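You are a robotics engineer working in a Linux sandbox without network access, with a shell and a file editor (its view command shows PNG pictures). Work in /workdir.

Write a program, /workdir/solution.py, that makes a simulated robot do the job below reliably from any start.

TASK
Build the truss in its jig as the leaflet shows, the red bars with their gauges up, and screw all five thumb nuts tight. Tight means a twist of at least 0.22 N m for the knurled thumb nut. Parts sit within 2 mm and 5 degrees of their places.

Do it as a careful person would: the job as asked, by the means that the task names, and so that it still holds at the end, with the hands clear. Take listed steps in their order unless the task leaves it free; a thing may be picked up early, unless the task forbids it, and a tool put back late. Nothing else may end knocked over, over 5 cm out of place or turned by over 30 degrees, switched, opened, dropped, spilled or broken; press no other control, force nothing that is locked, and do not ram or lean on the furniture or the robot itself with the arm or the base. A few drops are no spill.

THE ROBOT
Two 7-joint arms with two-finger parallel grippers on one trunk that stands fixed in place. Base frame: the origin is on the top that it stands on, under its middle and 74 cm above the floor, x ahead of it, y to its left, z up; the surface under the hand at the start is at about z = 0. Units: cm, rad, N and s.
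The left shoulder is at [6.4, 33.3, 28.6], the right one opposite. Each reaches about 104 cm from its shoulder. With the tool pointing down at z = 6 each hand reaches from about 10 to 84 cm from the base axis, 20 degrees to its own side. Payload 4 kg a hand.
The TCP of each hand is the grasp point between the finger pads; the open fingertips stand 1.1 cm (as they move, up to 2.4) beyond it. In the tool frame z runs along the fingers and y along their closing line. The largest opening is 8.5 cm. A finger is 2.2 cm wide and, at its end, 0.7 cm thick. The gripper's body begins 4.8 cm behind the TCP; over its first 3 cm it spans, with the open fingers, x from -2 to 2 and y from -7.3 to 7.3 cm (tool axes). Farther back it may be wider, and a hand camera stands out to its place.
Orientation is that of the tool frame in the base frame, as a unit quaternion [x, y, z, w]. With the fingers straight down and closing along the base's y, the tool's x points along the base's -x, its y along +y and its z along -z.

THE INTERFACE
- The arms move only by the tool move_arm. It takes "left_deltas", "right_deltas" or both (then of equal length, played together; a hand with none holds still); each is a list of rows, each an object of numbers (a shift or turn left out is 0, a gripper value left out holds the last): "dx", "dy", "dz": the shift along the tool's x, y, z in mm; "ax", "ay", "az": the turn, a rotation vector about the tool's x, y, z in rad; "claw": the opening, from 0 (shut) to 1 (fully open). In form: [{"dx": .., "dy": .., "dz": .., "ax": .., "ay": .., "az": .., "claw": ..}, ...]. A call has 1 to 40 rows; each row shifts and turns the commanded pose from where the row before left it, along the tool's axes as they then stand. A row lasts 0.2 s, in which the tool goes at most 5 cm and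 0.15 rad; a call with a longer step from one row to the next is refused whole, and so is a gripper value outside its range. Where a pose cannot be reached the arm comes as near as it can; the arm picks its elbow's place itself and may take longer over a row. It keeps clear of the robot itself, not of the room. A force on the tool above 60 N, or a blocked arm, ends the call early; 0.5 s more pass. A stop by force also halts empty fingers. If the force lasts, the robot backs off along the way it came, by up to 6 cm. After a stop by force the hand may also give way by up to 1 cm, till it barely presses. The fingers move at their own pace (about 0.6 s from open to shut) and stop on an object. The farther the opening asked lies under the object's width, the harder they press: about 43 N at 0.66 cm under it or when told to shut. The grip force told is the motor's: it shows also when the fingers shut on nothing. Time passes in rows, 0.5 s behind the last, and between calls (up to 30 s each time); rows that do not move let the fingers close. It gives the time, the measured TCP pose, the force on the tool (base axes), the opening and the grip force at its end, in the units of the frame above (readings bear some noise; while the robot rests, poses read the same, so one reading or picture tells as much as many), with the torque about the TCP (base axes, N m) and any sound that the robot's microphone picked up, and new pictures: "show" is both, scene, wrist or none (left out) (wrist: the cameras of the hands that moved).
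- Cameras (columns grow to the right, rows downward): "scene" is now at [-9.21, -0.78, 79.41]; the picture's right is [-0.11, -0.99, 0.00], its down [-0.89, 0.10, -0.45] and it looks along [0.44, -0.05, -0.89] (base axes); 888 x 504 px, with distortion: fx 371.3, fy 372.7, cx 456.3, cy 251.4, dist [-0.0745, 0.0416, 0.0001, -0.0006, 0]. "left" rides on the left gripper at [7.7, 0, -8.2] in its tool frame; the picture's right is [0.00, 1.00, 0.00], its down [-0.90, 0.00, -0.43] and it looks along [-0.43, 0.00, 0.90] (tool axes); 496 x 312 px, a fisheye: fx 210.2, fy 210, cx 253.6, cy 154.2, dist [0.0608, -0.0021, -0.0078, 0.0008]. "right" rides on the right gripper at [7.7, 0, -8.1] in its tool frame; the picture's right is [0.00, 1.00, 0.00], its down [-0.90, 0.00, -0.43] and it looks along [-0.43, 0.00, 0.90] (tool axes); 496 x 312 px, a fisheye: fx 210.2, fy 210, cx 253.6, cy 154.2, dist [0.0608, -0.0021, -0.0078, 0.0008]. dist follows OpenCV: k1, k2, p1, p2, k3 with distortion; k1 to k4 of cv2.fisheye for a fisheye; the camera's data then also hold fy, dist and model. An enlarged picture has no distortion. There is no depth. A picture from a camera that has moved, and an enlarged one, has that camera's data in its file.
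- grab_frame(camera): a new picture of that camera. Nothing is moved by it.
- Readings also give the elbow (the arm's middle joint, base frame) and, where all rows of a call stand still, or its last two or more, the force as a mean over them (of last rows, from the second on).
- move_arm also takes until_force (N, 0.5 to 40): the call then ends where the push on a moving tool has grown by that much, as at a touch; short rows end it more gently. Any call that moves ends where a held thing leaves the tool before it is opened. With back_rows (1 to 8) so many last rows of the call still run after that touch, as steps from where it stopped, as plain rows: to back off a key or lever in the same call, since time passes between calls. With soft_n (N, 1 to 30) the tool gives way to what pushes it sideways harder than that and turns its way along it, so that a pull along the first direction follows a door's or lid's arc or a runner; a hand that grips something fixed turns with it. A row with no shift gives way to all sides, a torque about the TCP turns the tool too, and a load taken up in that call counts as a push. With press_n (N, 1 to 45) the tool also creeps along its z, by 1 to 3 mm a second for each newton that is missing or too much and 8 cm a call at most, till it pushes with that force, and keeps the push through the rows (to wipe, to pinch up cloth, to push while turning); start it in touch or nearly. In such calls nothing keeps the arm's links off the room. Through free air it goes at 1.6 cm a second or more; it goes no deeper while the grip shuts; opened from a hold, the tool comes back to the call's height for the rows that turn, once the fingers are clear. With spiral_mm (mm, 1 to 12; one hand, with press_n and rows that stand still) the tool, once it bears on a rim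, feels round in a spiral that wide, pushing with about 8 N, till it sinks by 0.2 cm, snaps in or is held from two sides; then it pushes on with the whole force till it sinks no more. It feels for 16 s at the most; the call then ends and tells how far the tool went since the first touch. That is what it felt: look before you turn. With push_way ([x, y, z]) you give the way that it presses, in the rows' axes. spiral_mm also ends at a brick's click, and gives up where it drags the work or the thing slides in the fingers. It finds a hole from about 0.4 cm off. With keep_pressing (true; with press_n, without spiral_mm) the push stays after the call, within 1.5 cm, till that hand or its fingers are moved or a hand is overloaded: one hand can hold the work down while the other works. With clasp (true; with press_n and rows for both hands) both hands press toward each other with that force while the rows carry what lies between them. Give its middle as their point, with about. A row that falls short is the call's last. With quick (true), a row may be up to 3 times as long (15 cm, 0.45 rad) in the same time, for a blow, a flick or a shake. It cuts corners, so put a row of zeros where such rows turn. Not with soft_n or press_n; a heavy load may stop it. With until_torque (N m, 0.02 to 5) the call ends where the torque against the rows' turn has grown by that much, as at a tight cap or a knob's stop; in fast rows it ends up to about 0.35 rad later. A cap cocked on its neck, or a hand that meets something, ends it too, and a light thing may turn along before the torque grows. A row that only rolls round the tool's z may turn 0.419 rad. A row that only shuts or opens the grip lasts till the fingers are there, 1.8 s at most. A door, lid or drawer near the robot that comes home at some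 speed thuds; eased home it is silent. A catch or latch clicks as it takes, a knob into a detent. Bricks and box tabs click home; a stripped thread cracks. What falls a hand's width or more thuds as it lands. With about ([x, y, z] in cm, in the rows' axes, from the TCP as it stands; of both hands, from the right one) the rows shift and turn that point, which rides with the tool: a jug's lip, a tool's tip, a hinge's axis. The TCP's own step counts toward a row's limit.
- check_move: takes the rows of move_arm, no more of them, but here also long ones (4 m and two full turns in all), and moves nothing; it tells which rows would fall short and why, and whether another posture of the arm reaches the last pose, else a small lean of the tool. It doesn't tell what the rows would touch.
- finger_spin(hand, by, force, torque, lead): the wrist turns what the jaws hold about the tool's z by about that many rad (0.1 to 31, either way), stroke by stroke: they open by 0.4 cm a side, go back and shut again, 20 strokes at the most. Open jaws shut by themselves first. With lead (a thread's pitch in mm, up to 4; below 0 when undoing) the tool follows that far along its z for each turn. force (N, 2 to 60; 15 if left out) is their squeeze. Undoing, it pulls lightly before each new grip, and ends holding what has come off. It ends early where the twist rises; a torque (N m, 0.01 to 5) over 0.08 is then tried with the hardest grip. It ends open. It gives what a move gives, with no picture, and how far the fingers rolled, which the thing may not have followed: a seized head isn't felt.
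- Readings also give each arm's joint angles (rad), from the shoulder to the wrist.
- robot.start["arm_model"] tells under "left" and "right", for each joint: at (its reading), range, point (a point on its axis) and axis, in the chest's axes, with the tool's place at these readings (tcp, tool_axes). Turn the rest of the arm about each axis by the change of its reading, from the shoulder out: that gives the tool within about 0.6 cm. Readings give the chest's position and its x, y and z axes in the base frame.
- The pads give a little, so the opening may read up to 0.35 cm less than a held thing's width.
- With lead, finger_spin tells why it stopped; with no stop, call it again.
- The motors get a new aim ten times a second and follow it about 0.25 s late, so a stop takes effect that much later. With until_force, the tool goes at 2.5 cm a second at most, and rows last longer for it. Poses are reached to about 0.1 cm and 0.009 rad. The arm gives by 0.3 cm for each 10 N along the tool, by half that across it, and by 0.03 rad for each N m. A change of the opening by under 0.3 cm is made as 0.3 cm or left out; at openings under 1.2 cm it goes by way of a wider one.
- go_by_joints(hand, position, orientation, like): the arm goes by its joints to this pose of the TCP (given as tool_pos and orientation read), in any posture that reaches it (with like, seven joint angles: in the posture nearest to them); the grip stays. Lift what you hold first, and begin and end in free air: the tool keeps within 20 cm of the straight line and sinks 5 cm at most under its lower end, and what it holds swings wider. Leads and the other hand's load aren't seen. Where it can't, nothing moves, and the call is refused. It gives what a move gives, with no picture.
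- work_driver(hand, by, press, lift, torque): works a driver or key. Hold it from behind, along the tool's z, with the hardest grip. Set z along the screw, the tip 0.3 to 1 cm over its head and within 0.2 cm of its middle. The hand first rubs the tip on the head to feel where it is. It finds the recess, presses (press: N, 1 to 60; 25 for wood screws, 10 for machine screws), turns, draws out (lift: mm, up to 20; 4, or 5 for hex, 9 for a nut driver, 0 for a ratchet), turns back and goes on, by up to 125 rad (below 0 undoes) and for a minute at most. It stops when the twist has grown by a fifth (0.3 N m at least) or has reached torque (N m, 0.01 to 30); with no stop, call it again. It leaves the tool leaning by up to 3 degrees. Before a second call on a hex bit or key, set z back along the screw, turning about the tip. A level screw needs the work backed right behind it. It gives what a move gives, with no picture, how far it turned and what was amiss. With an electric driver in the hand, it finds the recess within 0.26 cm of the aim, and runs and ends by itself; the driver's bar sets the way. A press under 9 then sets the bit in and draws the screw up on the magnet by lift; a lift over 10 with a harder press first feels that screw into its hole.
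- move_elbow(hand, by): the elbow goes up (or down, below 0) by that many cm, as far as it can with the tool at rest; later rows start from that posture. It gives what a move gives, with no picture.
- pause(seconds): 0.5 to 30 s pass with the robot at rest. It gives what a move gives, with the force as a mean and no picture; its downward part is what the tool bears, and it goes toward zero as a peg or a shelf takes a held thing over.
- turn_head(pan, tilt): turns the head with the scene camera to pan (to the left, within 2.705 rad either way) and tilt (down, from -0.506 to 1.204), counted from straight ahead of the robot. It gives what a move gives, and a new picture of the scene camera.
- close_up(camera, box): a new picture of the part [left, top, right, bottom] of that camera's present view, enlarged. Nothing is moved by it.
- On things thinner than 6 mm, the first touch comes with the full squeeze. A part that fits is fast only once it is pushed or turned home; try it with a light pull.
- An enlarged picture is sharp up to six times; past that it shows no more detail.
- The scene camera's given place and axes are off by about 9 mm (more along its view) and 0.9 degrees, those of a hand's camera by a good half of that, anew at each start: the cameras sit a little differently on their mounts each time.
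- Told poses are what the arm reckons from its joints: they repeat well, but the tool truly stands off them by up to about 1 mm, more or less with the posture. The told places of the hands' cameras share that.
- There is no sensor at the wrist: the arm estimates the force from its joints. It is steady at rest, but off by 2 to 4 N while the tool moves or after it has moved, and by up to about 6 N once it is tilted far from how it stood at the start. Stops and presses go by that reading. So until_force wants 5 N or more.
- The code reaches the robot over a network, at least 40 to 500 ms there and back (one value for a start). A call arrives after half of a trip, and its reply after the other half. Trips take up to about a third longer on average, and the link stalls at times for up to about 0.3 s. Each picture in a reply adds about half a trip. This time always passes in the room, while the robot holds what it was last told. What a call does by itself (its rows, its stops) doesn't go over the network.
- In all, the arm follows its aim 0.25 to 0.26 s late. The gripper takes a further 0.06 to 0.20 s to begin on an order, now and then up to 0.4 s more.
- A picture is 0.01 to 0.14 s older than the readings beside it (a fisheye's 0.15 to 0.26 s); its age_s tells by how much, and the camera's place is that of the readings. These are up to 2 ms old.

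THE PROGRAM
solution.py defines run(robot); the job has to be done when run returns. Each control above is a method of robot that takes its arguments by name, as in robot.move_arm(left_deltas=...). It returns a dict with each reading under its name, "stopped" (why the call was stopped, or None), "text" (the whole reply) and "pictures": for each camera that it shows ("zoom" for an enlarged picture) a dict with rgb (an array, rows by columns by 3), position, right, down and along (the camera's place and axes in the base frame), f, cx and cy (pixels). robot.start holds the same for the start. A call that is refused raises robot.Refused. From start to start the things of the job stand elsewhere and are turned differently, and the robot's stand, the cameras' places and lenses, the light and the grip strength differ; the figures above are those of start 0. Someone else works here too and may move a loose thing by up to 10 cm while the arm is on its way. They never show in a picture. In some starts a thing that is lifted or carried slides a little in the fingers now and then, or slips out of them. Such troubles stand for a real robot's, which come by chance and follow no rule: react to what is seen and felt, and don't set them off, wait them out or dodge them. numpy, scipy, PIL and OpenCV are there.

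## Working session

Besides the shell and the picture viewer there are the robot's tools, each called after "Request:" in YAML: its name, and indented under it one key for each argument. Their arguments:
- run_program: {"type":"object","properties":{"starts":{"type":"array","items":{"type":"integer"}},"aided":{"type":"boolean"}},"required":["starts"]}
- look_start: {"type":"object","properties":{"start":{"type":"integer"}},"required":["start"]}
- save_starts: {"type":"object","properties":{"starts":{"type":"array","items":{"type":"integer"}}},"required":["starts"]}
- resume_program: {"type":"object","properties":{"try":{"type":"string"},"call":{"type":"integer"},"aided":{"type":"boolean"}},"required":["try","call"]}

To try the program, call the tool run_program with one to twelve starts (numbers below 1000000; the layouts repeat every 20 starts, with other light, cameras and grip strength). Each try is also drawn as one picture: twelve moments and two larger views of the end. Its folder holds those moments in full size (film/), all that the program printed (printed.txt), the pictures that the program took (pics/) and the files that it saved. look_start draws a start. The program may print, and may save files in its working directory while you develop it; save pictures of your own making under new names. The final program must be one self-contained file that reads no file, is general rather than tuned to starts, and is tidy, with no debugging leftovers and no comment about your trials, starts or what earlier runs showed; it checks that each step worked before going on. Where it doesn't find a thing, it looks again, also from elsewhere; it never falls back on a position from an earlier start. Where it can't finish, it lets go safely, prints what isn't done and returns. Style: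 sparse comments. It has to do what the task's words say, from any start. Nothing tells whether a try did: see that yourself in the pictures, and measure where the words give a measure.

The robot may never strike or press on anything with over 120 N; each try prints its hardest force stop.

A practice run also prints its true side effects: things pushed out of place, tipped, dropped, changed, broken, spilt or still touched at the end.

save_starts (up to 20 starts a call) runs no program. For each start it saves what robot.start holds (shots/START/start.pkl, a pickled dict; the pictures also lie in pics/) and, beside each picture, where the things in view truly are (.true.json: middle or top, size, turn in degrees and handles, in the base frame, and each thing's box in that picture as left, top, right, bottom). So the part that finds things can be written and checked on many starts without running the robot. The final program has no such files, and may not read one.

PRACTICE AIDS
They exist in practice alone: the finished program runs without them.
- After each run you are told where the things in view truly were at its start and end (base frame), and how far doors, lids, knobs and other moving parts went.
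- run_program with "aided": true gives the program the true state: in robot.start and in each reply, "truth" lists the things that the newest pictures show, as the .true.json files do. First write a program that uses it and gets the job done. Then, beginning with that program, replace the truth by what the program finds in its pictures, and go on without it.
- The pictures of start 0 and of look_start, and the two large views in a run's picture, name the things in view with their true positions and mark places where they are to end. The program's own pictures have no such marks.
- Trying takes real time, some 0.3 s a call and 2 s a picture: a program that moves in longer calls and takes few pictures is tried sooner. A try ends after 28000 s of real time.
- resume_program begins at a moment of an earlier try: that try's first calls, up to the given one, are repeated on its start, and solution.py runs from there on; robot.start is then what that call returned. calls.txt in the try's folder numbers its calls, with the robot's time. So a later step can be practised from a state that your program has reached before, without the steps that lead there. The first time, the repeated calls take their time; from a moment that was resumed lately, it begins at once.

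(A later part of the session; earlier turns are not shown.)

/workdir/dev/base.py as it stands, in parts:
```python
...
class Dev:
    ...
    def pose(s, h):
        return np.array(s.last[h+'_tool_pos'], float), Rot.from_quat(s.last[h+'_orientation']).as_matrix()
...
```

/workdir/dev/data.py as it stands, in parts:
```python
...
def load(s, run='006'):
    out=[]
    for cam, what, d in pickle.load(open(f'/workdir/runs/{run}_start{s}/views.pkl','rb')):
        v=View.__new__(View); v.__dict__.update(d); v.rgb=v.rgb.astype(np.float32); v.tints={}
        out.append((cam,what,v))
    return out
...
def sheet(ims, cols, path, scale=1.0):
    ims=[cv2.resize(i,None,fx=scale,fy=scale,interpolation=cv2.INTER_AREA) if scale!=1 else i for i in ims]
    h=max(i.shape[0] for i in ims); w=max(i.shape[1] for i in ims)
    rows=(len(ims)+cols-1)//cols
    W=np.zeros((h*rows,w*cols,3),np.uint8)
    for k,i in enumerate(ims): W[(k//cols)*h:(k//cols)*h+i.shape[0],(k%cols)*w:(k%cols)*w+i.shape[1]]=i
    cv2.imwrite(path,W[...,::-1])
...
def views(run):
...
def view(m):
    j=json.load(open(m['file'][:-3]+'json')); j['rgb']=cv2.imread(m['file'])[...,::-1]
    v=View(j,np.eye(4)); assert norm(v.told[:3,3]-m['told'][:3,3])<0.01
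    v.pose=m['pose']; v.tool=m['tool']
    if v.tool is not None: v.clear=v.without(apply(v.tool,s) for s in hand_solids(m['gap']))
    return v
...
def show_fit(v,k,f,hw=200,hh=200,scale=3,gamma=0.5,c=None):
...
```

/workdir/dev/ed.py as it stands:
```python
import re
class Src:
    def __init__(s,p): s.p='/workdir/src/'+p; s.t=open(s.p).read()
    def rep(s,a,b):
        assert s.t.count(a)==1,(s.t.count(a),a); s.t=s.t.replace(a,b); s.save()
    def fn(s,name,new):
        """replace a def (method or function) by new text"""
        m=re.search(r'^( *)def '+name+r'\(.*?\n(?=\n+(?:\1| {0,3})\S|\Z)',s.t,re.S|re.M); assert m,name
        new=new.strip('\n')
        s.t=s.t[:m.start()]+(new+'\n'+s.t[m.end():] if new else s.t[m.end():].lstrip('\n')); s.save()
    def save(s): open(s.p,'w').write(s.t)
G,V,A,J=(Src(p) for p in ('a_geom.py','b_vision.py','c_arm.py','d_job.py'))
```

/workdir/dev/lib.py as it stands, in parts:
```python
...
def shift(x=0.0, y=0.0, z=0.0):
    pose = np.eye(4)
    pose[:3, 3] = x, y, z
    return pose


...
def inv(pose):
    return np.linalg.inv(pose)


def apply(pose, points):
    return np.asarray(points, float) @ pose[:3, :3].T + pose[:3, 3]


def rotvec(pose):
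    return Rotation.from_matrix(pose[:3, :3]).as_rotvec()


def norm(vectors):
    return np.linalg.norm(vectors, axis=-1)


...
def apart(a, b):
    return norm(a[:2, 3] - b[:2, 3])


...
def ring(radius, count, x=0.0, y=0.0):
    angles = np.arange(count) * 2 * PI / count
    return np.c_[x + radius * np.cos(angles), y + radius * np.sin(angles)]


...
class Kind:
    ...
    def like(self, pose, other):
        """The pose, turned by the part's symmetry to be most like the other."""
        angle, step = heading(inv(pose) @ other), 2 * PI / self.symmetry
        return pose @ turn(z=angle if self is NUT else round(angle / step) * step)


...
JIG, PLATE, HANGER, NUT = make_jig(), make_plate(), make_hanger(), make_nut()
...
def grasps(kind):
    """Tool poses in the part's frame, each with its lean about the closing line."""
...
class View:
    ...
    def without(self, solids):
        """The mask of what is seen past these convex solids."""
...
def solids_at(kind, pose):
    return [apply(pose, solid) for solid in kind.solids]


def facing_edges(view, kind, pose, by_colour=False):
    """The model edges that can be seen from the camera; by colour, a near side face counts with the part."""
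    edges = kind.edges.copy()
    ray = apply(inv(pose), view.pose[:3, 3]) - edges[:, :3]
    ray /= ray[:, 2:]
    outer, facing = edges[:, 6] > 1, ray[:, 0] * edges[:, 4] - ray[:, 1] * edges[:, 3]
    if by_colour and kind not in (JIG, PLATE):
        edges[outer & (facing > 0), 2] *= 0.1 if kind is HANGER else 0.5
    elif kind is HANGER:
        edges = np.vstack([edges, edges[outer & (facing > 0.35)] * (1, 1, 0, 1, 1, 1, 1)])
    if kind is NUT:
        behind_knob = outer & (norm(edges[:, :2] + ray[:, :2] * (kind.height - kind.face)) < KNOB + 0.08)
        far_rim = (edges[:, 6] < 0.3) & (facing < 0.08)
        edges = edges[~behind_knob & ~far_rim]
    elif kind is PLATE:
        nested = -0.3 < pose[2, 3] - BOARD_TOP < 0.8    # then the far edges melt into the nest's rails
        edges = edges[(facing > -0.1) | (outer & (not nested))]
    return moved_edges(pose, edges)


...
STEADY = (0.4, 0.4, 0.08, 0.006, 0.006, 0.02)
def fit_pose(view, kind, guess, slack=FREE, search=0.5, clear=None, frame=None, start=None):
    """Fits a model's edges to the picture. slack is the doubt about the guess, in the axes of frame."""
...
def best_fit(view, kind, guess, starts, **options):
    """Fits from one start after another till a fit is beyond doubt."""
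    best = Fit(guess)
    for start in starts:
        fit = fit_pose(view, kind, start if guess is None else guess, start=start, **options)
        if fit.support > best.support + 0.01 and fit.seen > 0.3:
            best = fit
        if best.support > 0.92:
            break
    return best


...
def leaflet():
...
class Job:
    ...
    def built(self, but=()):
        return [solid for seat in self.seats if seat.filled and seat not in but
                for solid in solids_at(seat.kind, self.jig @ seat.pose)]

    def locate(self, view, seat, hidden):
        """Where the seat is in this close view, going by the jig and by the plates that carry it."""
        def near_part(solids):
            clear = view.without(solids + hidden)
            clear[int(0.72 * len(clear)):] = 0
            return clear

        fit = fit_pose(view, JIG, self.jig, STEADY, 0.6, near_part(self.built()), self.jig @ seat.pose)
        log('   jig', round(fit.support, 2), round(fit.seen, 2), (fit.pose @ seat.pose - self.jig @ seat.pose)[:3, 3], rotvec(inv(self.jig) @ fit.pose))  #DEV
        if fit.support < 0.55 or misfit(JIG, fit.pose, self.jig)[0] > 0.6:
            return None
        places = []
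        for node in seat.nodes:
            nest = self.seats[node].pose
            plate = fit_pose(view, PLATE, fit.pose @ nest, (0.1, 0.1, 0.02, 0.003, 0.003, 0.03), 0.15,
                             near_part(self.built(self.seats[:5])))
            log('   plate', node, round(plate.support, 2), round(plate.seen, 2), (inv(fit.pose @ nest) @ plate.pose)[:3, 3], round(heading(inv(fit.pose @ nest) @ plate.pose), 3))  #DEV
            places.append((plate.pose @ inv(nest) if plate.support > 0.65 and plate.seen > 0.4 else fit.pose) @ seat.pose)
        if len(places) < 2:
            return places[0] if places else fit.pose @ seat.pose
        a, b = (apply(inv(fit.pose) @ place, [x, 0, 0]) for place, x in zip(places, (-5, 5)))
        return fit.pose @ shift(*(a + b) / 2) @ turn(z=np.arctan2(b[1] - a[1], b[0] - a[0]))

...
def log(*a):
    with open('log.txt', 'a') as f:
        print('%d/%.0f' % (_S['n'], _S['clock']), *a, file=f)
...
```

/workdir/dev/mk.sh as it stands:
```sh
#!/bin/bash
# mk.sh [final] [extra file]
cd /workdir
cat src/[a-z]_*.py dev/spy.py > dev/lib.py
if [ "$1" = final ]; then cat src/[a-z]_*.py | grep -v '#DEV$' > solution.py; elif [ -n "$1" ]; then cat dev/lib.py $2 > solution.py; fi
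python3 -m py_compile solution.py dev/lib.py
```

Request:
run_program:
  starts: [20,21,23,25,34,37]

```text
start 20: the program ran to its end; ended at 658 s after 407 calls; force stops 0; side effects: none; picture: runs/012_start20/film.png
truly, at the start (base frame, cm): truss jig middle [31.2, -3.9, 1.3], turned 171.0 degrees; gusset plate middle [43.5, 32.7, 2.2], turned -90.0 degrees; gusset plate middle [43.1, 19.1, 1.9], turned 175.0 degrees; gusset plate middle [34.9, 34.9, 2.2], turned -147.0 degrees; gusset plate middle [35.0, 24.3, 2.2], turned -90.0 degrees; gusset plate middle [21.7, 33.5, 2.0], turned -74.0 degrees; chord bar middle [42.5, -24.3, 2.1], turned 0.0 degrees; chord bar middle [42.5, -34.5, 2.1], turned 0.0 degrees; chord bar middle [42.5, -41.3, 2.1], turned 0.0 degrees; plain bar middle [42.5, -31.1, 2.1], turned 0.0 degrees; plain bar middle [42.5, -44.7, 2.1], turned 0.0 degrees; gauged bar middle [42.5, -27.7, 2.1], turned 0.0 degrees; gauged bar middle [42.5, -37.9, 2.1], turned 0.0 degrees; load hanger middle [26.6, 24.3, 1.9], turned -90.0 degrees; knurled thumb nut middle [30.6, -27.3, 1.6], turned -70.0 degrees; knurled thumb nut middle [31.5, -34.5, 1.6], turned -90.0 degrees
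truly, at the end (base frame, cm): truss jig middle [31.2, -3.9, 1.3], turned 171.0 degrees; gusset plate middle [19.0, 2.5, 2.8], turned -129.0 degrees; gusset plate middle [44.7, -1.5, 2.8], turned 169.0 degrees; gusset plate middle [23.8, -9.6, 2.8], turned 112.0 degrees; gusset plate middle [31.9, 0.5, 2.8], turned -129.0 degrees; gusset plate middle [36.6, -11.6, 2.8], turned -128.0 degrees; chord bar middle [38.4, -0.5, 2.9], turned -9.0 degrees; chord bar middle [25.5, 1.5, 2.9], turned -9.0 degrees; chord bar middle [30.2, -10.6, 2.9], turned -9.0 degrees; plain bar middle [34.2, -5.6, 2.9], turned 111.0 degrees; plain bar middle [21.4, -3.6, 2.9], turned 111.0 degrees; gauged bar middle [40.6, -6.5, 2.9], turned 51.0 degrees; gauged bar middle [27.8, -4.5, 2.9], turned 51.0 degrees; load hanger middle [32.4, 3.7, 2.9], turned 171.0 degrees; knurled thumb nut middle [44.7, -1.5, 4.2], turned -30.0 degrees; knurled thumb nut middle [31.5, -34.5, 1.6], turned -90.0 degrees
Trying again: a nut does not come tight.
Trying again: a thumb nut is not where it was seen.
Trying again: a thumb nut is not where it was seen.
Trying again: a thumb nut is not where it was seen.
Trying again: a thumb nut is not where it was seen.
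Trying again: a thumb nut is not where it was seen.
Trying again: a thumb nut is not where it was seen.
Trying again: a thumb nut is not where it was seen.
Trying again: a thumb nut is not where it was seen.
Giving up: a thumb nut could not be fitted.
Not done: 5 a thumb nut is not tight.

start 21: the program ran to its end; ended at 1361 s after 609 calls; force stops 0; side effects: none; picture: runs/012_start21/film.png
truly, at the start (base frame, cm): truss jig middle [29.9, 10.8, 1.3], turned 19.0 degrees; gusset plate middle [43.7, 48.3, 2.2], turned -92.0 degrees; gusset plate middle [43.2, 37.4, 2.2], turned 87.0 degrees; gusset plate middle [36.4, 51.9, 2.2], turned -15.0 degrees; gusset plate middle [35.0, 42.8, 2.2], turned 26.0 degrees; gusset plate middle [24.4, 49.7, 2.2], turned -114.0 degrees; chord bar middle [42.5, -9.3, 2.1], turned 0.0 degrees; chord bar middle [42.5, -19.5, 2.1], turned 0.0 degrees; chord bar middle [42.5, -26.3, 2.1], turned 0.0 degrees; plain bar middle [42.5, -16.1, 2.1], turned 0.0 degrees; plain bar middle [42.5, -29.7, 2.1], turned 0.0 degrees; gauged bar middle [42.5, -12.7, 2.1], turned 0.0 degrees; gauged bar middle [42.5, -22.9, 2.1], turned 0.0 degrees; load hanger middle [26.6, 40.5, 1.9], turned -92.0 degrees; knurled thumb nut middle [31.1, -16.5, 1.6], turned 36.0 degrees; knurled thumb nut middle [29.9, -25.4, 1.6], turned -69.0 degrees
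truly, at the end (base frame, cm): truss jig middle [29.9, 10.8, 1.3], turned 19.0 degrees; gusset plate middle [43.6, 10.9, 2.8], turned -163.0 degrees; gusset plate middle [19.1, 2.4, 2.8], turned 17.0 degrees; gusset plate middle [33.8, 19.3, 2.8], turned -101.0 degrees; gusset plate middle [31.4, 6.6, 2.8], turned -43.0 degrees; gusset plate middle [21.5, 15.1, 2.8], turned -163.0 degrees; chord bar middle [25.2, 4.5, 2.9], turned 20.0 degrees; chord bar middle [37.5, 8.8, 2.9], turned 20.0 degrees; chord bar middle [27.7, 17.2, 2.9], turned 19.0 degrees; plain bar middle [26.4, 10.9, 2.9], turned 139.0 degrees; plain bar middle [38.8, 15.1, 2.9], turned 140.0 degrees; gauged bar middle [20.3, 8.8, 2.9], turned 79.0 degrees; gauged bar middle [32.6, 13.0, 2.9], turned 79.0 degrees; load hanger middle [32.3, 3.5, 2.9], turned 18.0 degrees; knurled thumb nut middle [19.1, 2.4, 4.0], turned 66.0 degrees; knurled thumb nut middle [43.6, 10.9, 4.0], turned -40.0 degrees
The truss is built and its five nuts are tight.

start 23: the program ran to its end; ended at 1266 s after 611 calls; force stops 0; side effects: none; picture: runs/012_start23/film.png
truly, at the start (base frame, cm): truss jig middle [31.0, 3.5, 1.3], turned -90.0 degrees; gusset plate middle [38.6, 38.9, 2.2], turned -92.0 degrees; gusset plate middle [38.4, 30.5, 2.2], turned -92.0 degrees; gusset plate middle [30.2, 39.2, 2.2], turned -92.0 degrees; gusset plate middle [29.9, 30.8, 2.2], turned -92.0 degrees; gusset plate middle [19.6, 39.7, 2.2], turned 20.0 degrees; chord bar middle [37.5, -19.3, 2.1], turned 0.0 degrees; chord bar middle [37.5, -29.5, 2.1], turned 0.0 degrees; chord bar middle [37.5, -36.3, 2.1], turned 0.0 degrees; plain bar middle [37.5, -26.1, 2.1], turned 0.0 degrees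; plain bar middle [37.5, -39.7, 2.1], turned 0.0 degrees; gauged bar middle [37.5, -22.7, 2.1], turned 0.0 degrees; gauged bar middle [37.5, -32.9, 2.1], turned 0.0 degrees; load hanger middle [21.5, 31.1, 1.9], turned -92.0 degrees; knurled thumb nut middle [25.1, -17.2, 1.6], turned -78.0 degrees; knurled thumb nut middle [26.2, -24.0, 1.6], turned 108.0 degrees
truly, at the end (base frame, cm): truss jig middle [31.0, 3.5, 1.3], turned -90.0 degrees; gusset plate middle [37.9, -3.0, 2.8], turned 147.0 degrees; gusset plate middle [26.6, 3.5, 2.8], turned -92.0 degrees; gusset plate middle [26.6, -9.5, 2.8], turned 148.0 degrees; gusset plate middle [26.6, 16.5, 2.8], turned -32.0 degrees; gusset plate middle [37.9, 9.9, 2.8], turned -30.0 degrees; chord bar middle [26.6, 10.0, 2.9], turned 90.0 degrees; chord bar middle [26.6, -3.0, 2.9], turned 90.0 degrees; chord bar middle [37.9, 3.5, 2.9], turned 90.0 degrees; plain bar middle [32.3, 6.7, 2.9], turned 30.0 degrees; plain bar middle [32.3, -6.3, 2.9], turned 31.0 degrees; gauged bar middle [32.2, 13.2, 2.9], turned 150.0 degrees; gauged bar middle [32.2, 0.2, 2.9], turned -30.0 degrees; load hanger middle [23.4, 3.6, 2.9], turned -90.0 degrees; knurled thumb nut middle [26.6, 16.5, 4.0], turned 13.0 degrees; knurled thumb nut middle [26.6, 3.5, 4.0], turned 127.0 degrees
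Trying again: the left arm stopped: stopped in row 4 (left hand): the held thing left the tool; the commanded pose is now the measured one.
Trying again: the right arm stopped: stopped in row 7 (right hand): the held thing left the tool; the commanded pose is now the measured one.
Trying again: the right arm stopped: stopped in row 8 (right hand): the held thing left the tool; the commanded pose is now the measured one.
The truss is built and its five nuts are tight.

start 25: the program ran to its end; ended at 1401 s after 667 calls; force stops 0; side effects: none; picture: runs/012_start25/film.png
truly, at the start (base frame, cm): truss jig middle [36.0, -1.5, 1.3], turned -90.0 degrees; gusset plate middle [43.5, 32.7, 2.2], turned -90.0 degrees; gusset plate middle [36.0, 20.5, 2.2], turned 98.0 degrees; gusset plate middle [35.6, 37.5, 2.1], turned 107.0 degrees; gusset plate middle [36.3, 28.6, 2.2], turned -19.0 degrees; gusset plate middle [22.3, 38.4, 1.9], turned -9.0 degrees; chord bar middle [42.5, -24.3, 2.1], turned 0.0 degrees; chord bar middle [42.5, -34.5, 2.1], turned 0.0 degrees; chord bar middle [42.5, -41.3, 2.1], turned 0.0 degrees; plain bar middle [42.5, -31.1, 2.1], turned 0.0 degrees; plain bar middle [42.5, -44.7, 2.1], turned 0.0 degrees; gauged bar middle [42.5, -27.7, 2.1], turned 0.0 degrees; gauged bar middle [42.5, -37.9, 2.1], turned 0.0 degrees; load hanger middle [26.7, 24.3, 1.9], turned -90.0 degrees; knurled thumb nut middle [33.0, -28.2, 1.6], turned -156.0 degrees; knurled thumb nut middle [31.5, -34.5, 1.6], turned -90.0 degrees
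truly, at the end (base frame, cm): truss jig middle [36.0, -1.5, 1.3], turned -90.0 degrees; gusset plate middle [31.6, -14.5, 2.8], turned -93.0 degrees; gusset plate middle [31.6, 11.5, 2.8], turned 88.0 degrees; gusset plate middle [42.9, 5.0, 2.8], turned -32.0 degrees; gusset plate middle [31.6, -1.5, 2.8], turned -32.0 degrees; gusset plate middle [42.9, -8.0, 2.8], turned 147.0 degrees; chord bar middle [31.6, 5.0, 2.9], turned 90.0 degrees; chord bar middle [31.6, -7.9, 2.9], turned 91.0 degrees; chord bar middle [42.9, -1.5, 2.9], turned 91.0 degrees; plain bar middle [37.2, 1.8, 2.9], turned 30.0 degrees; plain bar middle [37.3, -11.2, 2.9], turned 30.0 degrees; gauged bar middle [37.2, 8.2, 2.9], turned -29.0 degrees; gauged bar middle [37.2, -4.7, 2.9], turned -30.0 degrees; load hanger middle [28.4, -1.4, 2.9], turned -91.0 degrees; knurled thumb nut middle [31.6, 11.5, 4.0], turned -120.0 degrees; knurled thumb nut middle [31.6, -1.5, 4.0], turned -15.0 degrees
Trying again: the left arm stopped: stopped in row 4 (left hand): the held thing left the tool; the commanded pose is now the measured one.
Trying again: the gusset plate does not go in.
Trying again: the fingers did not close on a thumb nut.
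Trying again: a nut does not come tight.
Not done: 1 a thumb nut is not tight.

start 34: the program ran to its end; ended at 955 s after 535 calls; force stops 0; side effects: none; picture: runs/012_start34/film.png
truly, at the start (base frame, cm): truss jig middle [26.5, 13.8, 1.3], turned -87.0 degrees; gusset plate middle [37.6, 49.8, 2.2], turned -86.0 degrees; gusset plate middle [38.1, 41.4, 2.2], turned -86.0 degrees; gusset plate middle [29.1, 49.2, 2.2], turned -86.0 degrees; gusset plate middle [29.7, 40.8, 2.2], turned -86.0 degrees; gusset plate middle [20.6, 48.7, 2.2], turned -86.0 degrees; chord bar middle [37.1, -9.7, 2.1], turned 2.0 degrees; chord bar middle [37.4, -19.9, 2.1], turned 2.0 degrees; chord bar middle [37.7, -26.7, 2.1], turned 2.0 degrees; plain bar middle [37.3, -16.5, 2.1], turned 2.0 degrees; plain bar middle [37.8, -30.1, 2.1], turned 2.0 degrees; gauged bar middle [37.2, -13.1, 2.1], turned 2.0 degrees; gauged bar middle [37.5, -23.3, 2.1], turned 2.0 degrees; load hanger middle [21.3, 40.3, 1.9], turned -86.0 degrees; knurled thumb nut middle [22.2, -8.8, 1.6], turned 19.0 degrees; knurled thumb nut middle [26.3, -19.0, 1.6], turned -142.0 degrees
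truly, at the end (base frame, cm): truss jig middle [26.5, 13.8, 1.3], turned -87.0 degrees; gusset plate middle [33.0, 20.7, 2.8], turned -147.0 degrees; gusset plate middle [22.2, 13.6, 2.8], turned -87.0 degrees; gusset plate middle [22.7, 0.7, 2.8], turned 153.0 degrees; gusset plate middle [21.5, 26.6, 2.8], turned -90.0 degrees; gusset plate middle [33.7, 7.7, 2.8], turned 93.0 degrees; chord bar middle [21.8, 20.1, 2.9], turned 93.0 degrees; chord bar middle [22.4, 7.1, 2.9], turned 93.0 degrees; chord bar middle [33.4, 14.1, 2.9], turned 93.0 degrees; plain bar middle [27.6, 17.1, 2.9], turned 33.0 degrees; plain bar middle [28.2, 4.2, 2.9], turned 33.0 degrees; gauged bar middle [27.2, 23.6, 2.9], turned 153.0 degrees; gauged bar middle [28.0, 10.6, 2.9], turned 153.0 degrees; load hanger middle [18.9, 13.4, 2.9], turned -87.0 degrees; knurled thumb nut middle [21.5, 26.6, 4.1], turned 78.0 degrees; knurled thumb nut middle [26.3, -19.0, 1.6], turned -142.0 degrees
Trying again: the left arm stopped: stopped in row 5 (left hand): the held thing left the tool; the commanded pose is now the measured one.
Trying again: the jig cannot be made out.
Trying again: a nut does not come tight.
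Giving up: a thumb nut could not be fitted.
Not done: 5 a thumb nut is not tight.

start 37: the program ran to its end; ended at 611 s after 431 calls; force stops 0; side effects: none; picture: runs/012_start37/film.png
truly, at the start (base frame, cm): truss jig middle [25.8, 5.4, 1.3], turned 4.0 degrees; gusset plate middle [37.4, 45.2, 2.2], turned -86.0 degrees; gusset plate middle [37.9, 36.9, 2.2], turned -86.0 degrees; gusset plate middle [30.2, 47.1, 2.2], turned 42.0 degrees; gusset plate middle [29.4, 36.3, 2.2], turned -86.0 degrees; gusset plate middle [18.0, 46.6, 2.2], turned 39.0 degrees; chord bar middle [37.5, -14.3, 2.1], turned 0.0 degrees; chord bar middle [37.5, -24.5, 2.1], turned 0.0 degrees; chord bar middle [37.5, -31.3, 2.1], turned 0.0 degrees; plain bar middle [37.5, -21.1, 2.1], turned 0.0 degrees; plain bar middle [37.5, -34.7, 2.1], turned 0.0 degrees; gauged bar middle [37.5, -17.7, 2.1], turned 0.0 degrees; gauged bar middle [37.5, -27.9, 2.1], turned 0.0 degrees; load hanger middle [21.1, 35.8, 1.9], turned -86.0 degrees; knurled thumb nut middle [26.5, -16.0, 1.6], turned -90.0 degrees; knurled thumb nut middle [26.5, -24.5, 1.6], turned -90.0 degrees
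truly, at the end (base frame, cm): truss jig middle [25.8, 5.4, 1.3], turned 4.0 degrees; gusset plate middle [26.1, 0.9, 2.8], turned -176.0 degrees; gusset plate middle [18.8, 11.7, 2.8], turned -176.0 degrees; gusset plate middle [39.1, 1.9, 2.8], turned -56.0 degrees; gusset plate middle [13.1, 0.0, 2.8], turned -116.0 degrees; gusset plate middle [18.0, 45.4, 2.2], turned 37.0 degrees; chord bar middle [37.5, -14.3, 2.1], turned 0.0 degrees; chord bar middle [37.5, -24.5, 2.1], turned 0.0 degrees; chord bar middle [37.5, -31.3, 2.1], turned 0.0 degrees; plain bar middle [37.5, -21.1, 2.1], turned 0.0 degrees; plain bar middle [37.5, -34.7, 2.1], turned 0.0 degrees; gauged bar middle [37.5, -17.7, 2.1], turned 0.0 degrees; gauged bar middle [37.5, -27.9, 2.1], turned 0.0 degrees; load hanger middle [21.1, 35.8, 1.9], turned -86.0 degrees; knurled thumb nut middle [26.5, -16.0, 1.6], turned -90.0 degrees; knurled thumb nut middle [26.5, -24.5, 1.6], turned -90.0 degrees
Trying again: the jig cannot be made out.
Trying again: the jig cannot be made out.
Trying again: the jig cannot be made out.
Trying again: the jig cannot be made out.
Trying again: the jig cannot be made out.
Trying again: the jig cannot be made out.
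Trying again: the jig cannot be made out.
Trying again: the jig cannot be made out.
Giving up: a gusset plate could not be fitted.
Not done: 14 a gusset plate is not in its place.
```

```bash
cd /workdir; cat > dev/sum.sh <<'E'
#!/bin/bash
for d in /workdir/runs/$1_start*; do echo "== ${d##*/} $(tail -1 $d/log.txt | cut -d' ' -f1) $(tail -1 $d/printed.txt | cut -c1-60)"; awk '$2=="seat"{s=$3} /TROUBLE|SOUND|REFUSED|left the tool|jig again/{print "  s" s, substr($0,1,130)}' $d/log.txt | head -${2:-12}; done
E
chmod +x dev/sum.sh; dev/sum.sh 012
```

```text
== 012_start20 407/657 Not done: 5 a thumb nut is not tight.
  s3 118/176   jig again 0.9430051813471503 [-0.003  0.063 -0.019]
  s3 124/184   jig again 0.9378238341968912 [ 0.002  0.031 -0.045]
  s13 340/550 TROUBLE a nut does not come tight
  s14 346/562 TROUBLE a thumb nut is not where it was seen
  s14 357/578 TROUBLE a thumb nut is not where it was seen
  s14 370/594 TROUBLE a thumb nut is not where it was seen
  s14 377/605 TROUBLE a thumb nut is not where it was seen
  s14 384/616 TROUBLE a thumb nut is not where it was seen
  s14 391/628 TROUBLE a thumb nut is not where it was seen
  s14 398/640 TROUBLE a thumb nut is not where it was seen
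  s14 404/652 TROUBLE a thumb nut is not where it was seen
== 012_start21 608/1357 The truss is built and its five nuts are tight.
== 012_start23 610/1261 The truss is built and its five nuts are tight.
  s4 122/204    stop stopped in row 4 (left hand): the held thing left the tool []
  s4 122/204 TROUBLE the left arm stopped: stopped in row 4 (left hand): the held thing left the tool; the commanded pose is now the me
  s16 475/923    stop stopped in row 7 (right hand): the held thing left the tool []
  s16 475/923 TROUBLE the right arm stopped: stopped in row 7 (right hand): the held thing left the tool; the commanded pose is now the 
  s16 486/937    stop stopped in row 8 (right hand): the held thing left the tool []
  s16 486/937 TROUBLE the right arm stopped: stopped in row 8 (right hand): the held thing left the tool; the commanded pose is now the 
== 012_start25 666/1400 Not done: 1 a thumb nut is not tight.
  s2 86/142    stop stopped in row 4 (left hand): the held thing left the tool []
  s2 86/142 TROUBLE the left arm stopped: stopped in row 4 (left hand): the held thing left the tool; the commanded pose is now the mea
  s2 121/201 TROUBLE the gusset plate does not go in
  s4 176/292   jig again 0.9297297297297298 [ 0.022  0.02  -0.04 ]
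  s14 389/688 TROUBLE the fingers did not close on a thumb nut
  s17 664/1396 TROUBLE a nut does not come tight
== 012_start34 530/945 Not done: 5 a thumb nut is not tight.
  s0 65/123 TROUBLE not seated
  s3 123/217    stop stopped in row 5 (left hand): the held thing left the tool []
  s3 123/217 TROUBLE the left arm stopped: stopped in row 5 (left hand): the held thing left the tool; the commanded pose is now the me
  s4 160/273   jig again 0.9247311827956989 [-0.009 -0.015 -0.03 ]
  s4 166/282   jig again 0.9354838709677419 [ 0.019 -0.009 -0.014]
  s4 172/292   jig again 0.9247311827956989 [ 0.004  0.038 -0.018]
  s4 172/292 TROUBLE the jig cannot be made out
  s13 401/736 TROUBLE a nut does not come tight
== 012_start37 424/603 Not done: 14 a gusset plate is not in its place.
  s4 134/211   jig again 0.927461139896373 [-0.006 -0.028 -0.058]
  s4 140/220   jig again 0.9326424870466321 [ 0.036 -0.024 -0.033]
  s4 146/229   jig again 0.9432989690721649 [-0.04   0.04  -0.034]
  s4 146/229 TROUBLE the jig cannot be made out
  s4 173/262   jig again 0.9587628865979382 [ 0.02  -0.007 -0.033]
  s4 179/271   jig again 0.9536082474226805 [-0.017 -0.015 -0.027]
  s4 185/280   jig again 0.9432989690721649 [ 0.027  0.009 -0.029]
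  s4 185/280 TROUBLE the jig cannot be made out
  s4 212/314   jig again 0.9329896907216495 [-0.023  0.005 -0.028]
  s4 218/323   jig again 0.9326424870466321 [-0.034  0.018 -0.083]
  s4 224/331   jig again 0.9222797927461139 [ 0.029 -0.02  -0.056]
  s4 224/331 TROUBLE the jig cannot be made out
```

```bash
cd /workdir; grep -E "^(131|137)/" runs/012_start37/log.txt | cut -c1-150; cd dev; cat >> data.py <<'E'
def states(run):
    out=[]
    with open(f'/workdir/runs/{run}/states.pkl','rb') as f:
        while True:
            try: out.append(pickle.load(f))
            except EOFError: return out
def job_at(run,n):
    st=[s for s in states(run) if s['n']<=n][-1]
    j=Job.__new__(Job); j.seats=leaflet(); j.jig=np.array(st['jig']); j.loose=[]; j.back=st['back']
    for s,f in zip(j.seats,st['filled']): s.filled=f
    return j
import lib
def loud(): lib.log=print
lib.log=lambda *a:None
E
cat > t.py <<'E'
from data import *
ims=[]
for run,n,k in (('012_start37',131,4),('012_start34',157,4)):
    v=view(views(run)[n]); j=job_at(run,n); seat=j.seats[k]
    clear=v.without(j.built()); clear[int(.72*496):]=0
    f=fit_pose(v,JIG,j.jig,STEADY,0.6,clear,j.jig@seat.pose); print(f.support,f.seen)
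    v.rgb=v.rgb*(0.5+0.5*clear[...,None])
    ims.append(show_fit(v,JIG,f,496,400,2,1.0,c=apply(v.pose,[0,-1.3,10])))
sheet(ims[:1],2,'../v/a.png')
E
OMP_NUM_THREADS=1 python3 t.py
```

```text
131/206    hold 0.9 0.71 [ 0.119 -0.082 -0.092] [-0.001  0.    -0.001] gap 4.4 free 0.9 0.012
131/206    jig 0.45 0.25 [-0.005  0.23   0.056] [-0.003 -0.003 -0.001]
137/216    hold 0.9 0.71 [ 0.02  -0.003 -0.025] [-0.001  0.001  0.001] gap 4.4 free 0.88 0.012
137/216    jig 0.47 0.25 [0.019 0.232 0.064] [-0.002 -0.001 -0.005]
0.5 0.26119402985074625
0.532258064516129 0.20394736842105263
```

View /workdir/v/a.png

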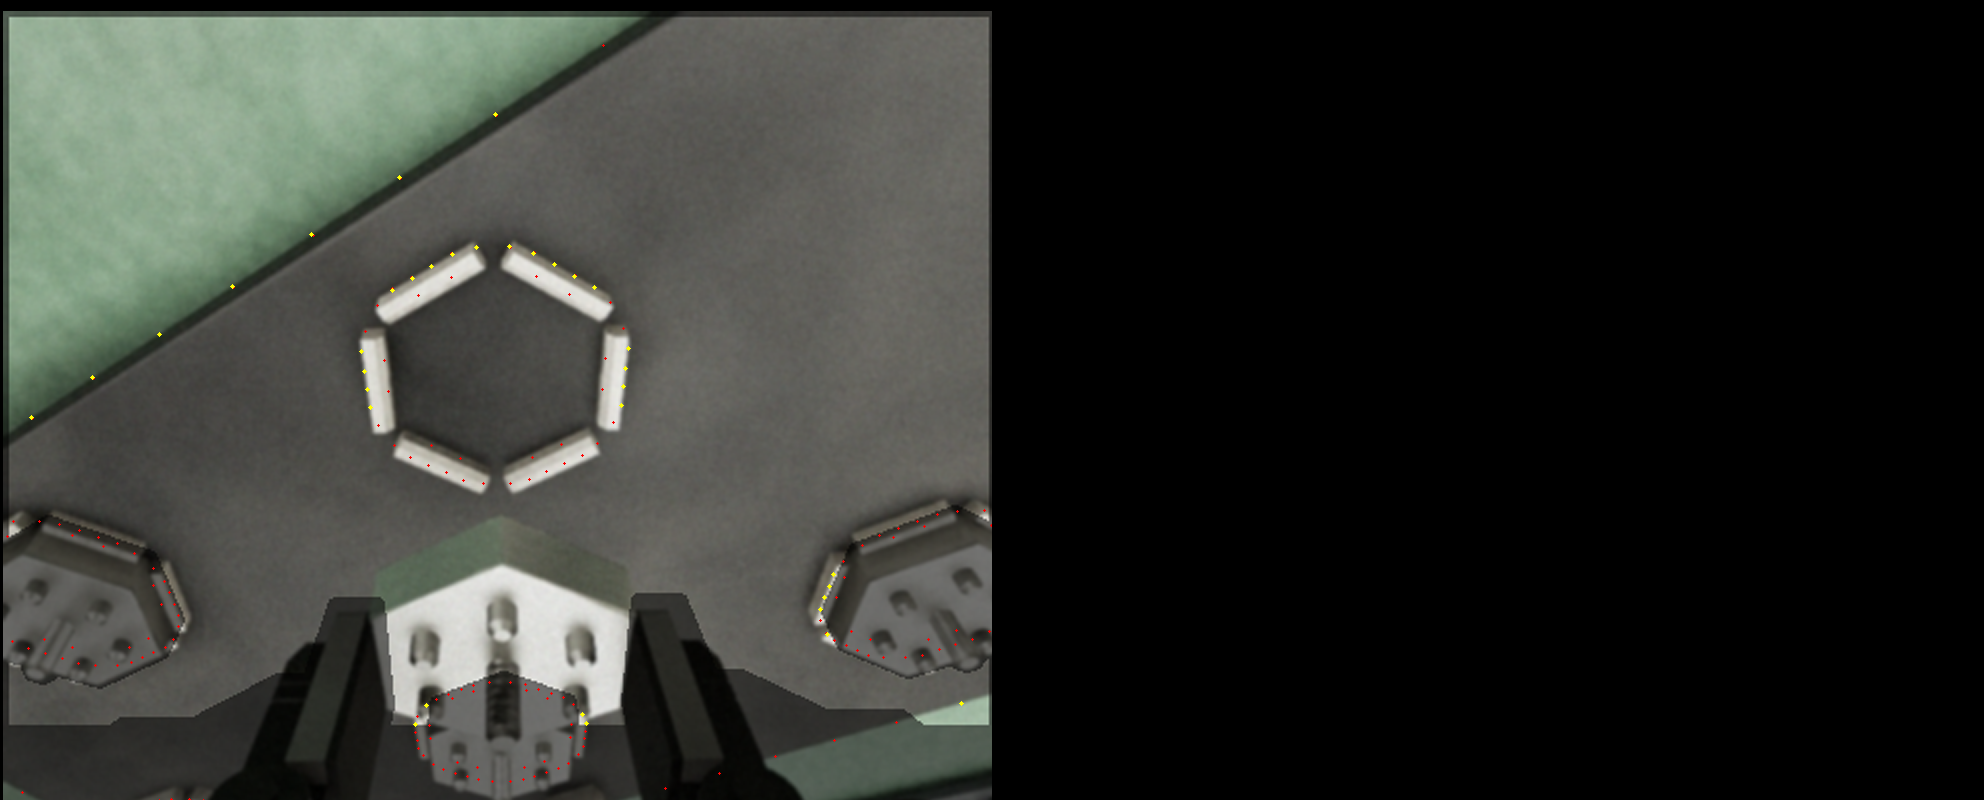

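```bash
cd /workdir/dev; python3 - <<'E'
from ed import *
V.rep("""    if by_colour and kind not in (JIG, PLATE):
        edges[outer & (facing > 0), 2] *= 0.1 if kind is HANGER else 0.5""","""    if by_colour and kind is not PLATE:
        edges[outer & (facing > 0), 2] *= 0.1 if kind in (JIG, HANGER) else 0.5""")
J.rep("""        fit = fit_pose(view, JIG, self.jig, STEADY, 0.6, near_part(self.built()), self.jig @ seat.pose)
""","""        starts = [shift(x, y) @ self.jig for x, y in [(0, 0), *ring(0.25, 6)]]
        fit = best_fit(view, JIG, self.jig, starts, slack=STEADY, search=0.25, clear=near_part(self.built()),
                       frame=self.jig @ seat.pose)
""")
V.rep("and fit.seen > 0.3:","and fit.seen > (0.06 if kind is JIG else 0.3):")
E
./mk.sh; cat > t_loc.py <<'E'
from data import *
import re
def nums(s): return [float(x) for x in re.findall(r'-?\d+\.?\d*(?:e-?\d+)?',s)]
for d in sorted(glob.glob(f'../runs/{sys.argv[1]}_start*')):
    run=d.split('/')[-1]; V=views(run); R=[]; P=[]; hn=-1
    for l in open(d+'/log.txt'):
        w=l.split(); n=int(w[0].split('/')[0])
        if w[1]=='seat': k=int(w[2])
        if w[1]=='hold': hn=n
        if w[1]=='jig' and w[2]!='again':
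            v=view(V[n]); j=job_at(run,n); seat=j.seats[k]; kind=seat.kind
            if hn==n:
                g=min((g for g,_ in grasps(kind)),key=lambda g:norm(rotvec(inv(kind.like(j.jig@seat.pose,v.tool@inv(g)))@v.tool@inv(g)))); pose=v.tool@inv(g)
            else: pose=j.jig@seat.pose@shift(z=0.5*(kind is NUT))
            if apart(v.tool,j.jig@seat.pose)>7.5: continue
            out=[]; lib.log=lambda *a:out.append(a)
            j.locate(v,seat,solids_at(kind,pose))
            R.append([n,k,float(w[2]),out[0][1],out[0][2],norm(out[0][3][:2])])
            P+=[[n,k,o[2],o[3],norm(o[4][:2])] for o in out[1:] if o[3]>0.4]
    R=np.array(R); P=np.array(P); print(run,len(R),'old',np.sort(R[:,2])[:4],'new',np.sort(R[:,3])[:4],R[R[:,3].argsort()[:3],:2].astype(int).tolist(),'seen',R[:,4].min(),'off',np.sort(R[:,5])[-3:])
    if len(P): print('    plates',len(P),np.sort(P[:,2])[:6],P[P[:,2].argsort()[:3],:2].astype(int).tolist(),np.sort(P[:,4])[-4:])
E
OMP_NUM_THREADS=1 python3 t_loc.py 012
```

```text
012_start20 33 old [0.53 0.55 0.55 0.69] new [0.81 0.88 0.88 0.89] [[86, 2], [211, 8], [259, 11]] seen 0.13 off [0.134 0.156 0.174]
    plates 27 [0.94 1.   1.   1.   1.   1.  ] [[291, 13], [163, 5], [170, 5]] [0.047 0.048 0.048 0.061]
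012_start21 48 old [0.6  0.73 0.73 0.74] new [0.84 0.84 0.85 0.9 ] [[526, 16], [552, 17], [379, 14]] seen 0.07 off [0.115 0.12  0.131]
    plates 39 [0.81 0.84 0.89 0.92 0.93 0.96] [[422, 15], [480, 16], [471, 15]] [0.058 0.062 0.064 0.073]
012_start23 47 old [0.63 0.68 0.75 0.84] new [0.76 0.82 0.84 0.84] [[96, 2], [466, 15], [89, 2]] seen 0.08 off [0.317 0.336 0.356]
    plates 36 [0.64 0.71 0.76 0.82 0.85 0.97] [[281, 13], [313, 13], [297, 13]] [0.055 0.055 0.06  0.061]
012_start25 55 old [0.52 0.56 0.82 0.86] new [0.86 0.88 0.89 0.91] [[85, 2], [383, 13], [452, 14]] seen 0.08 off [0.157 0.159 0.161]
    plates 37 [0.46 0.78 0.82 0.83 0.83 0.83] [[267, 9], [606, 17], [383, 13]] [0.069 0.083 0.087 0.091]
012_start34 46 old [0.38 0.53 0.53 0.54] new [0.79 0.82 0.84 0.86] [[115, 2], [108, 2], [82, 0]] seen 0.08 off [0.155 0.158 0.164]
    plates 32 [0.79 0.79 0.83 0.89 0.89 0.96] [[220, 5], [293, 10], [213, 5]] [0.12  0.121 0.14  0.156]
012_start37 32 old [0.41 0.43 0.44 0.44] new [0.83 0.84 0.92 0.92] [[107, 3], [60, 0], [53, 0]] seen 0.16 off [0.107 0.109 0.113]
```

```bash
cd /workdir; awk '$2=="seat"{s=$3} s==13' runs/012_start20/log.txt | cut -c1-190 | grep -v "jig\|plate\|found" | head -50
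```

```text
282/417 seat 13 thumb nut
282/417   options 194 [(0.42, 'right', 0.0), (0.43, 'right', 0.0), (0.47, 'right', 0.0)]
285/421    look 1.0 [ 30.624 -27.248   0.851] [0.05  0.104 0.081] [-0.002 -0.002 -0.   ] 0.002
285/421    level [ 30.623 -27.247   0.851]
288/425   grip right 2.76 35.8 [-0.049 -0.001 -0.065] [1.4, 0.8, 2.5] [0.248, 0.489, 0.033, 2.478, -0.098, 0.175, 0.398]
291/429    hold 0.92 0.69 [0.064 0.065 0.008] [ 0. -0. -0.] gap 2.76 free 0.92 -0.007
292/432    pre [-0.033  0.057  1.237] [-0.001 -0.003  0.002]
293/435    stop stopped in row 11 (right hand): touch []
293/435    low [0.057 0.027 0.707] [-0.002 -0.001  0.002] [-0.8, 1.8, 1.5] [0.578, 0.735, -0.164, 1.634, 0.155, 0.787, 0.735]
293/435    nut height 0.71
294/440    started [-0.044 -0.148  0.658] [-2.1, -2.8, 4.2]
298/444    sight 0.95 1.0 0.04 0.62 [-0.037 -0.015  0.614] 0.004
303/457    stop stopped in row 3 (right hand): the torque grew by the amount asked []
303/457    stroke [-0.009  0.027 -0.086] 1.3 2.64 12.6 [1.5, 1.0, 0.9] [0.546, 0.742, -0.215, 1.63, 0.201, 0.792, 1.136]
306/468    spin None clock: 467.8|left_tool_pos: [28.91, 56.59, 30.02]|left_orientation: [0.921, 0.391, 0.002, -0.002]|left_force: [-0.1, -0.4, 0.7]|left_mean force: [-0.14, -0.43, 0.53]|lef
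310/471    sight 0.86 1.0 0.02 0.55 [ 0.004 -0.015  0.544] 0.003
315/486    stop stopped in row 12 (right hand): the torque grew by the amount asked []
315/486    stroke [ 0.008 -0.011 -0.18 ] -2.21 2.59 12.1 [-0.6, -0.6, 2.5] [1.244, 0.925, 0.991, 1.669, -0.883, 1.052, -1.491]
318/499    spin None clock: 499.3|left_tool_pos: [28.91, 56.58, 30.02]|left_orientation: [0.921, 0.391, 0.002, -0.002]|left_force: [-0.3, -0.5, 0.7]|left_mean force: [-0.28, -0.47, 0.74]|lef
322/502    sight 0.86 1.0 0.02 0.45 [-0.002 -0.022  0.438] 0.001
327/516    stroke [0.055 0.072 0.022] -2.36 2.81 16.1 [-1.4, -2.4, 2.7] [1.353, 1.108, 1.304, 1.667, -1.117, 1.29, -1.492]
330/527    stroke [ 0.055  0.122 -0.128] -2.36 2.76 15.4 [-1.3, -2.5, 0.8] [1.309, 1.016, 1.155, 1.669, -1.012, 1.166, -1.552]
333/537    stop stopped in row 9 (right hand): the torque grew by the amount asked []
333/537    stroke [ 0.065 -0.008 -0.268] -0.51 2.64 12.2 [0.1, 0.0, 1.1] [0.77, 0.733, 0.145, 1.644, -0.138, 0.775, -0.387]
336/547    spin None clock: 547.2|left_tool_pos: [28.91, 56.59, 30.02]|left_orientation: [0.921, 0.391, 0.002, -0.002]|left_force: [-0.3, -0.4, 0.8]|left_mean force: [-0.28, -0.38, 0.84]|lef
340/550    sight 0.84 1.0 0.02 0.23 [ 0.002 -0.018  0.217] 0.002
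340/550 TROUBLE a nut does not come tight
```

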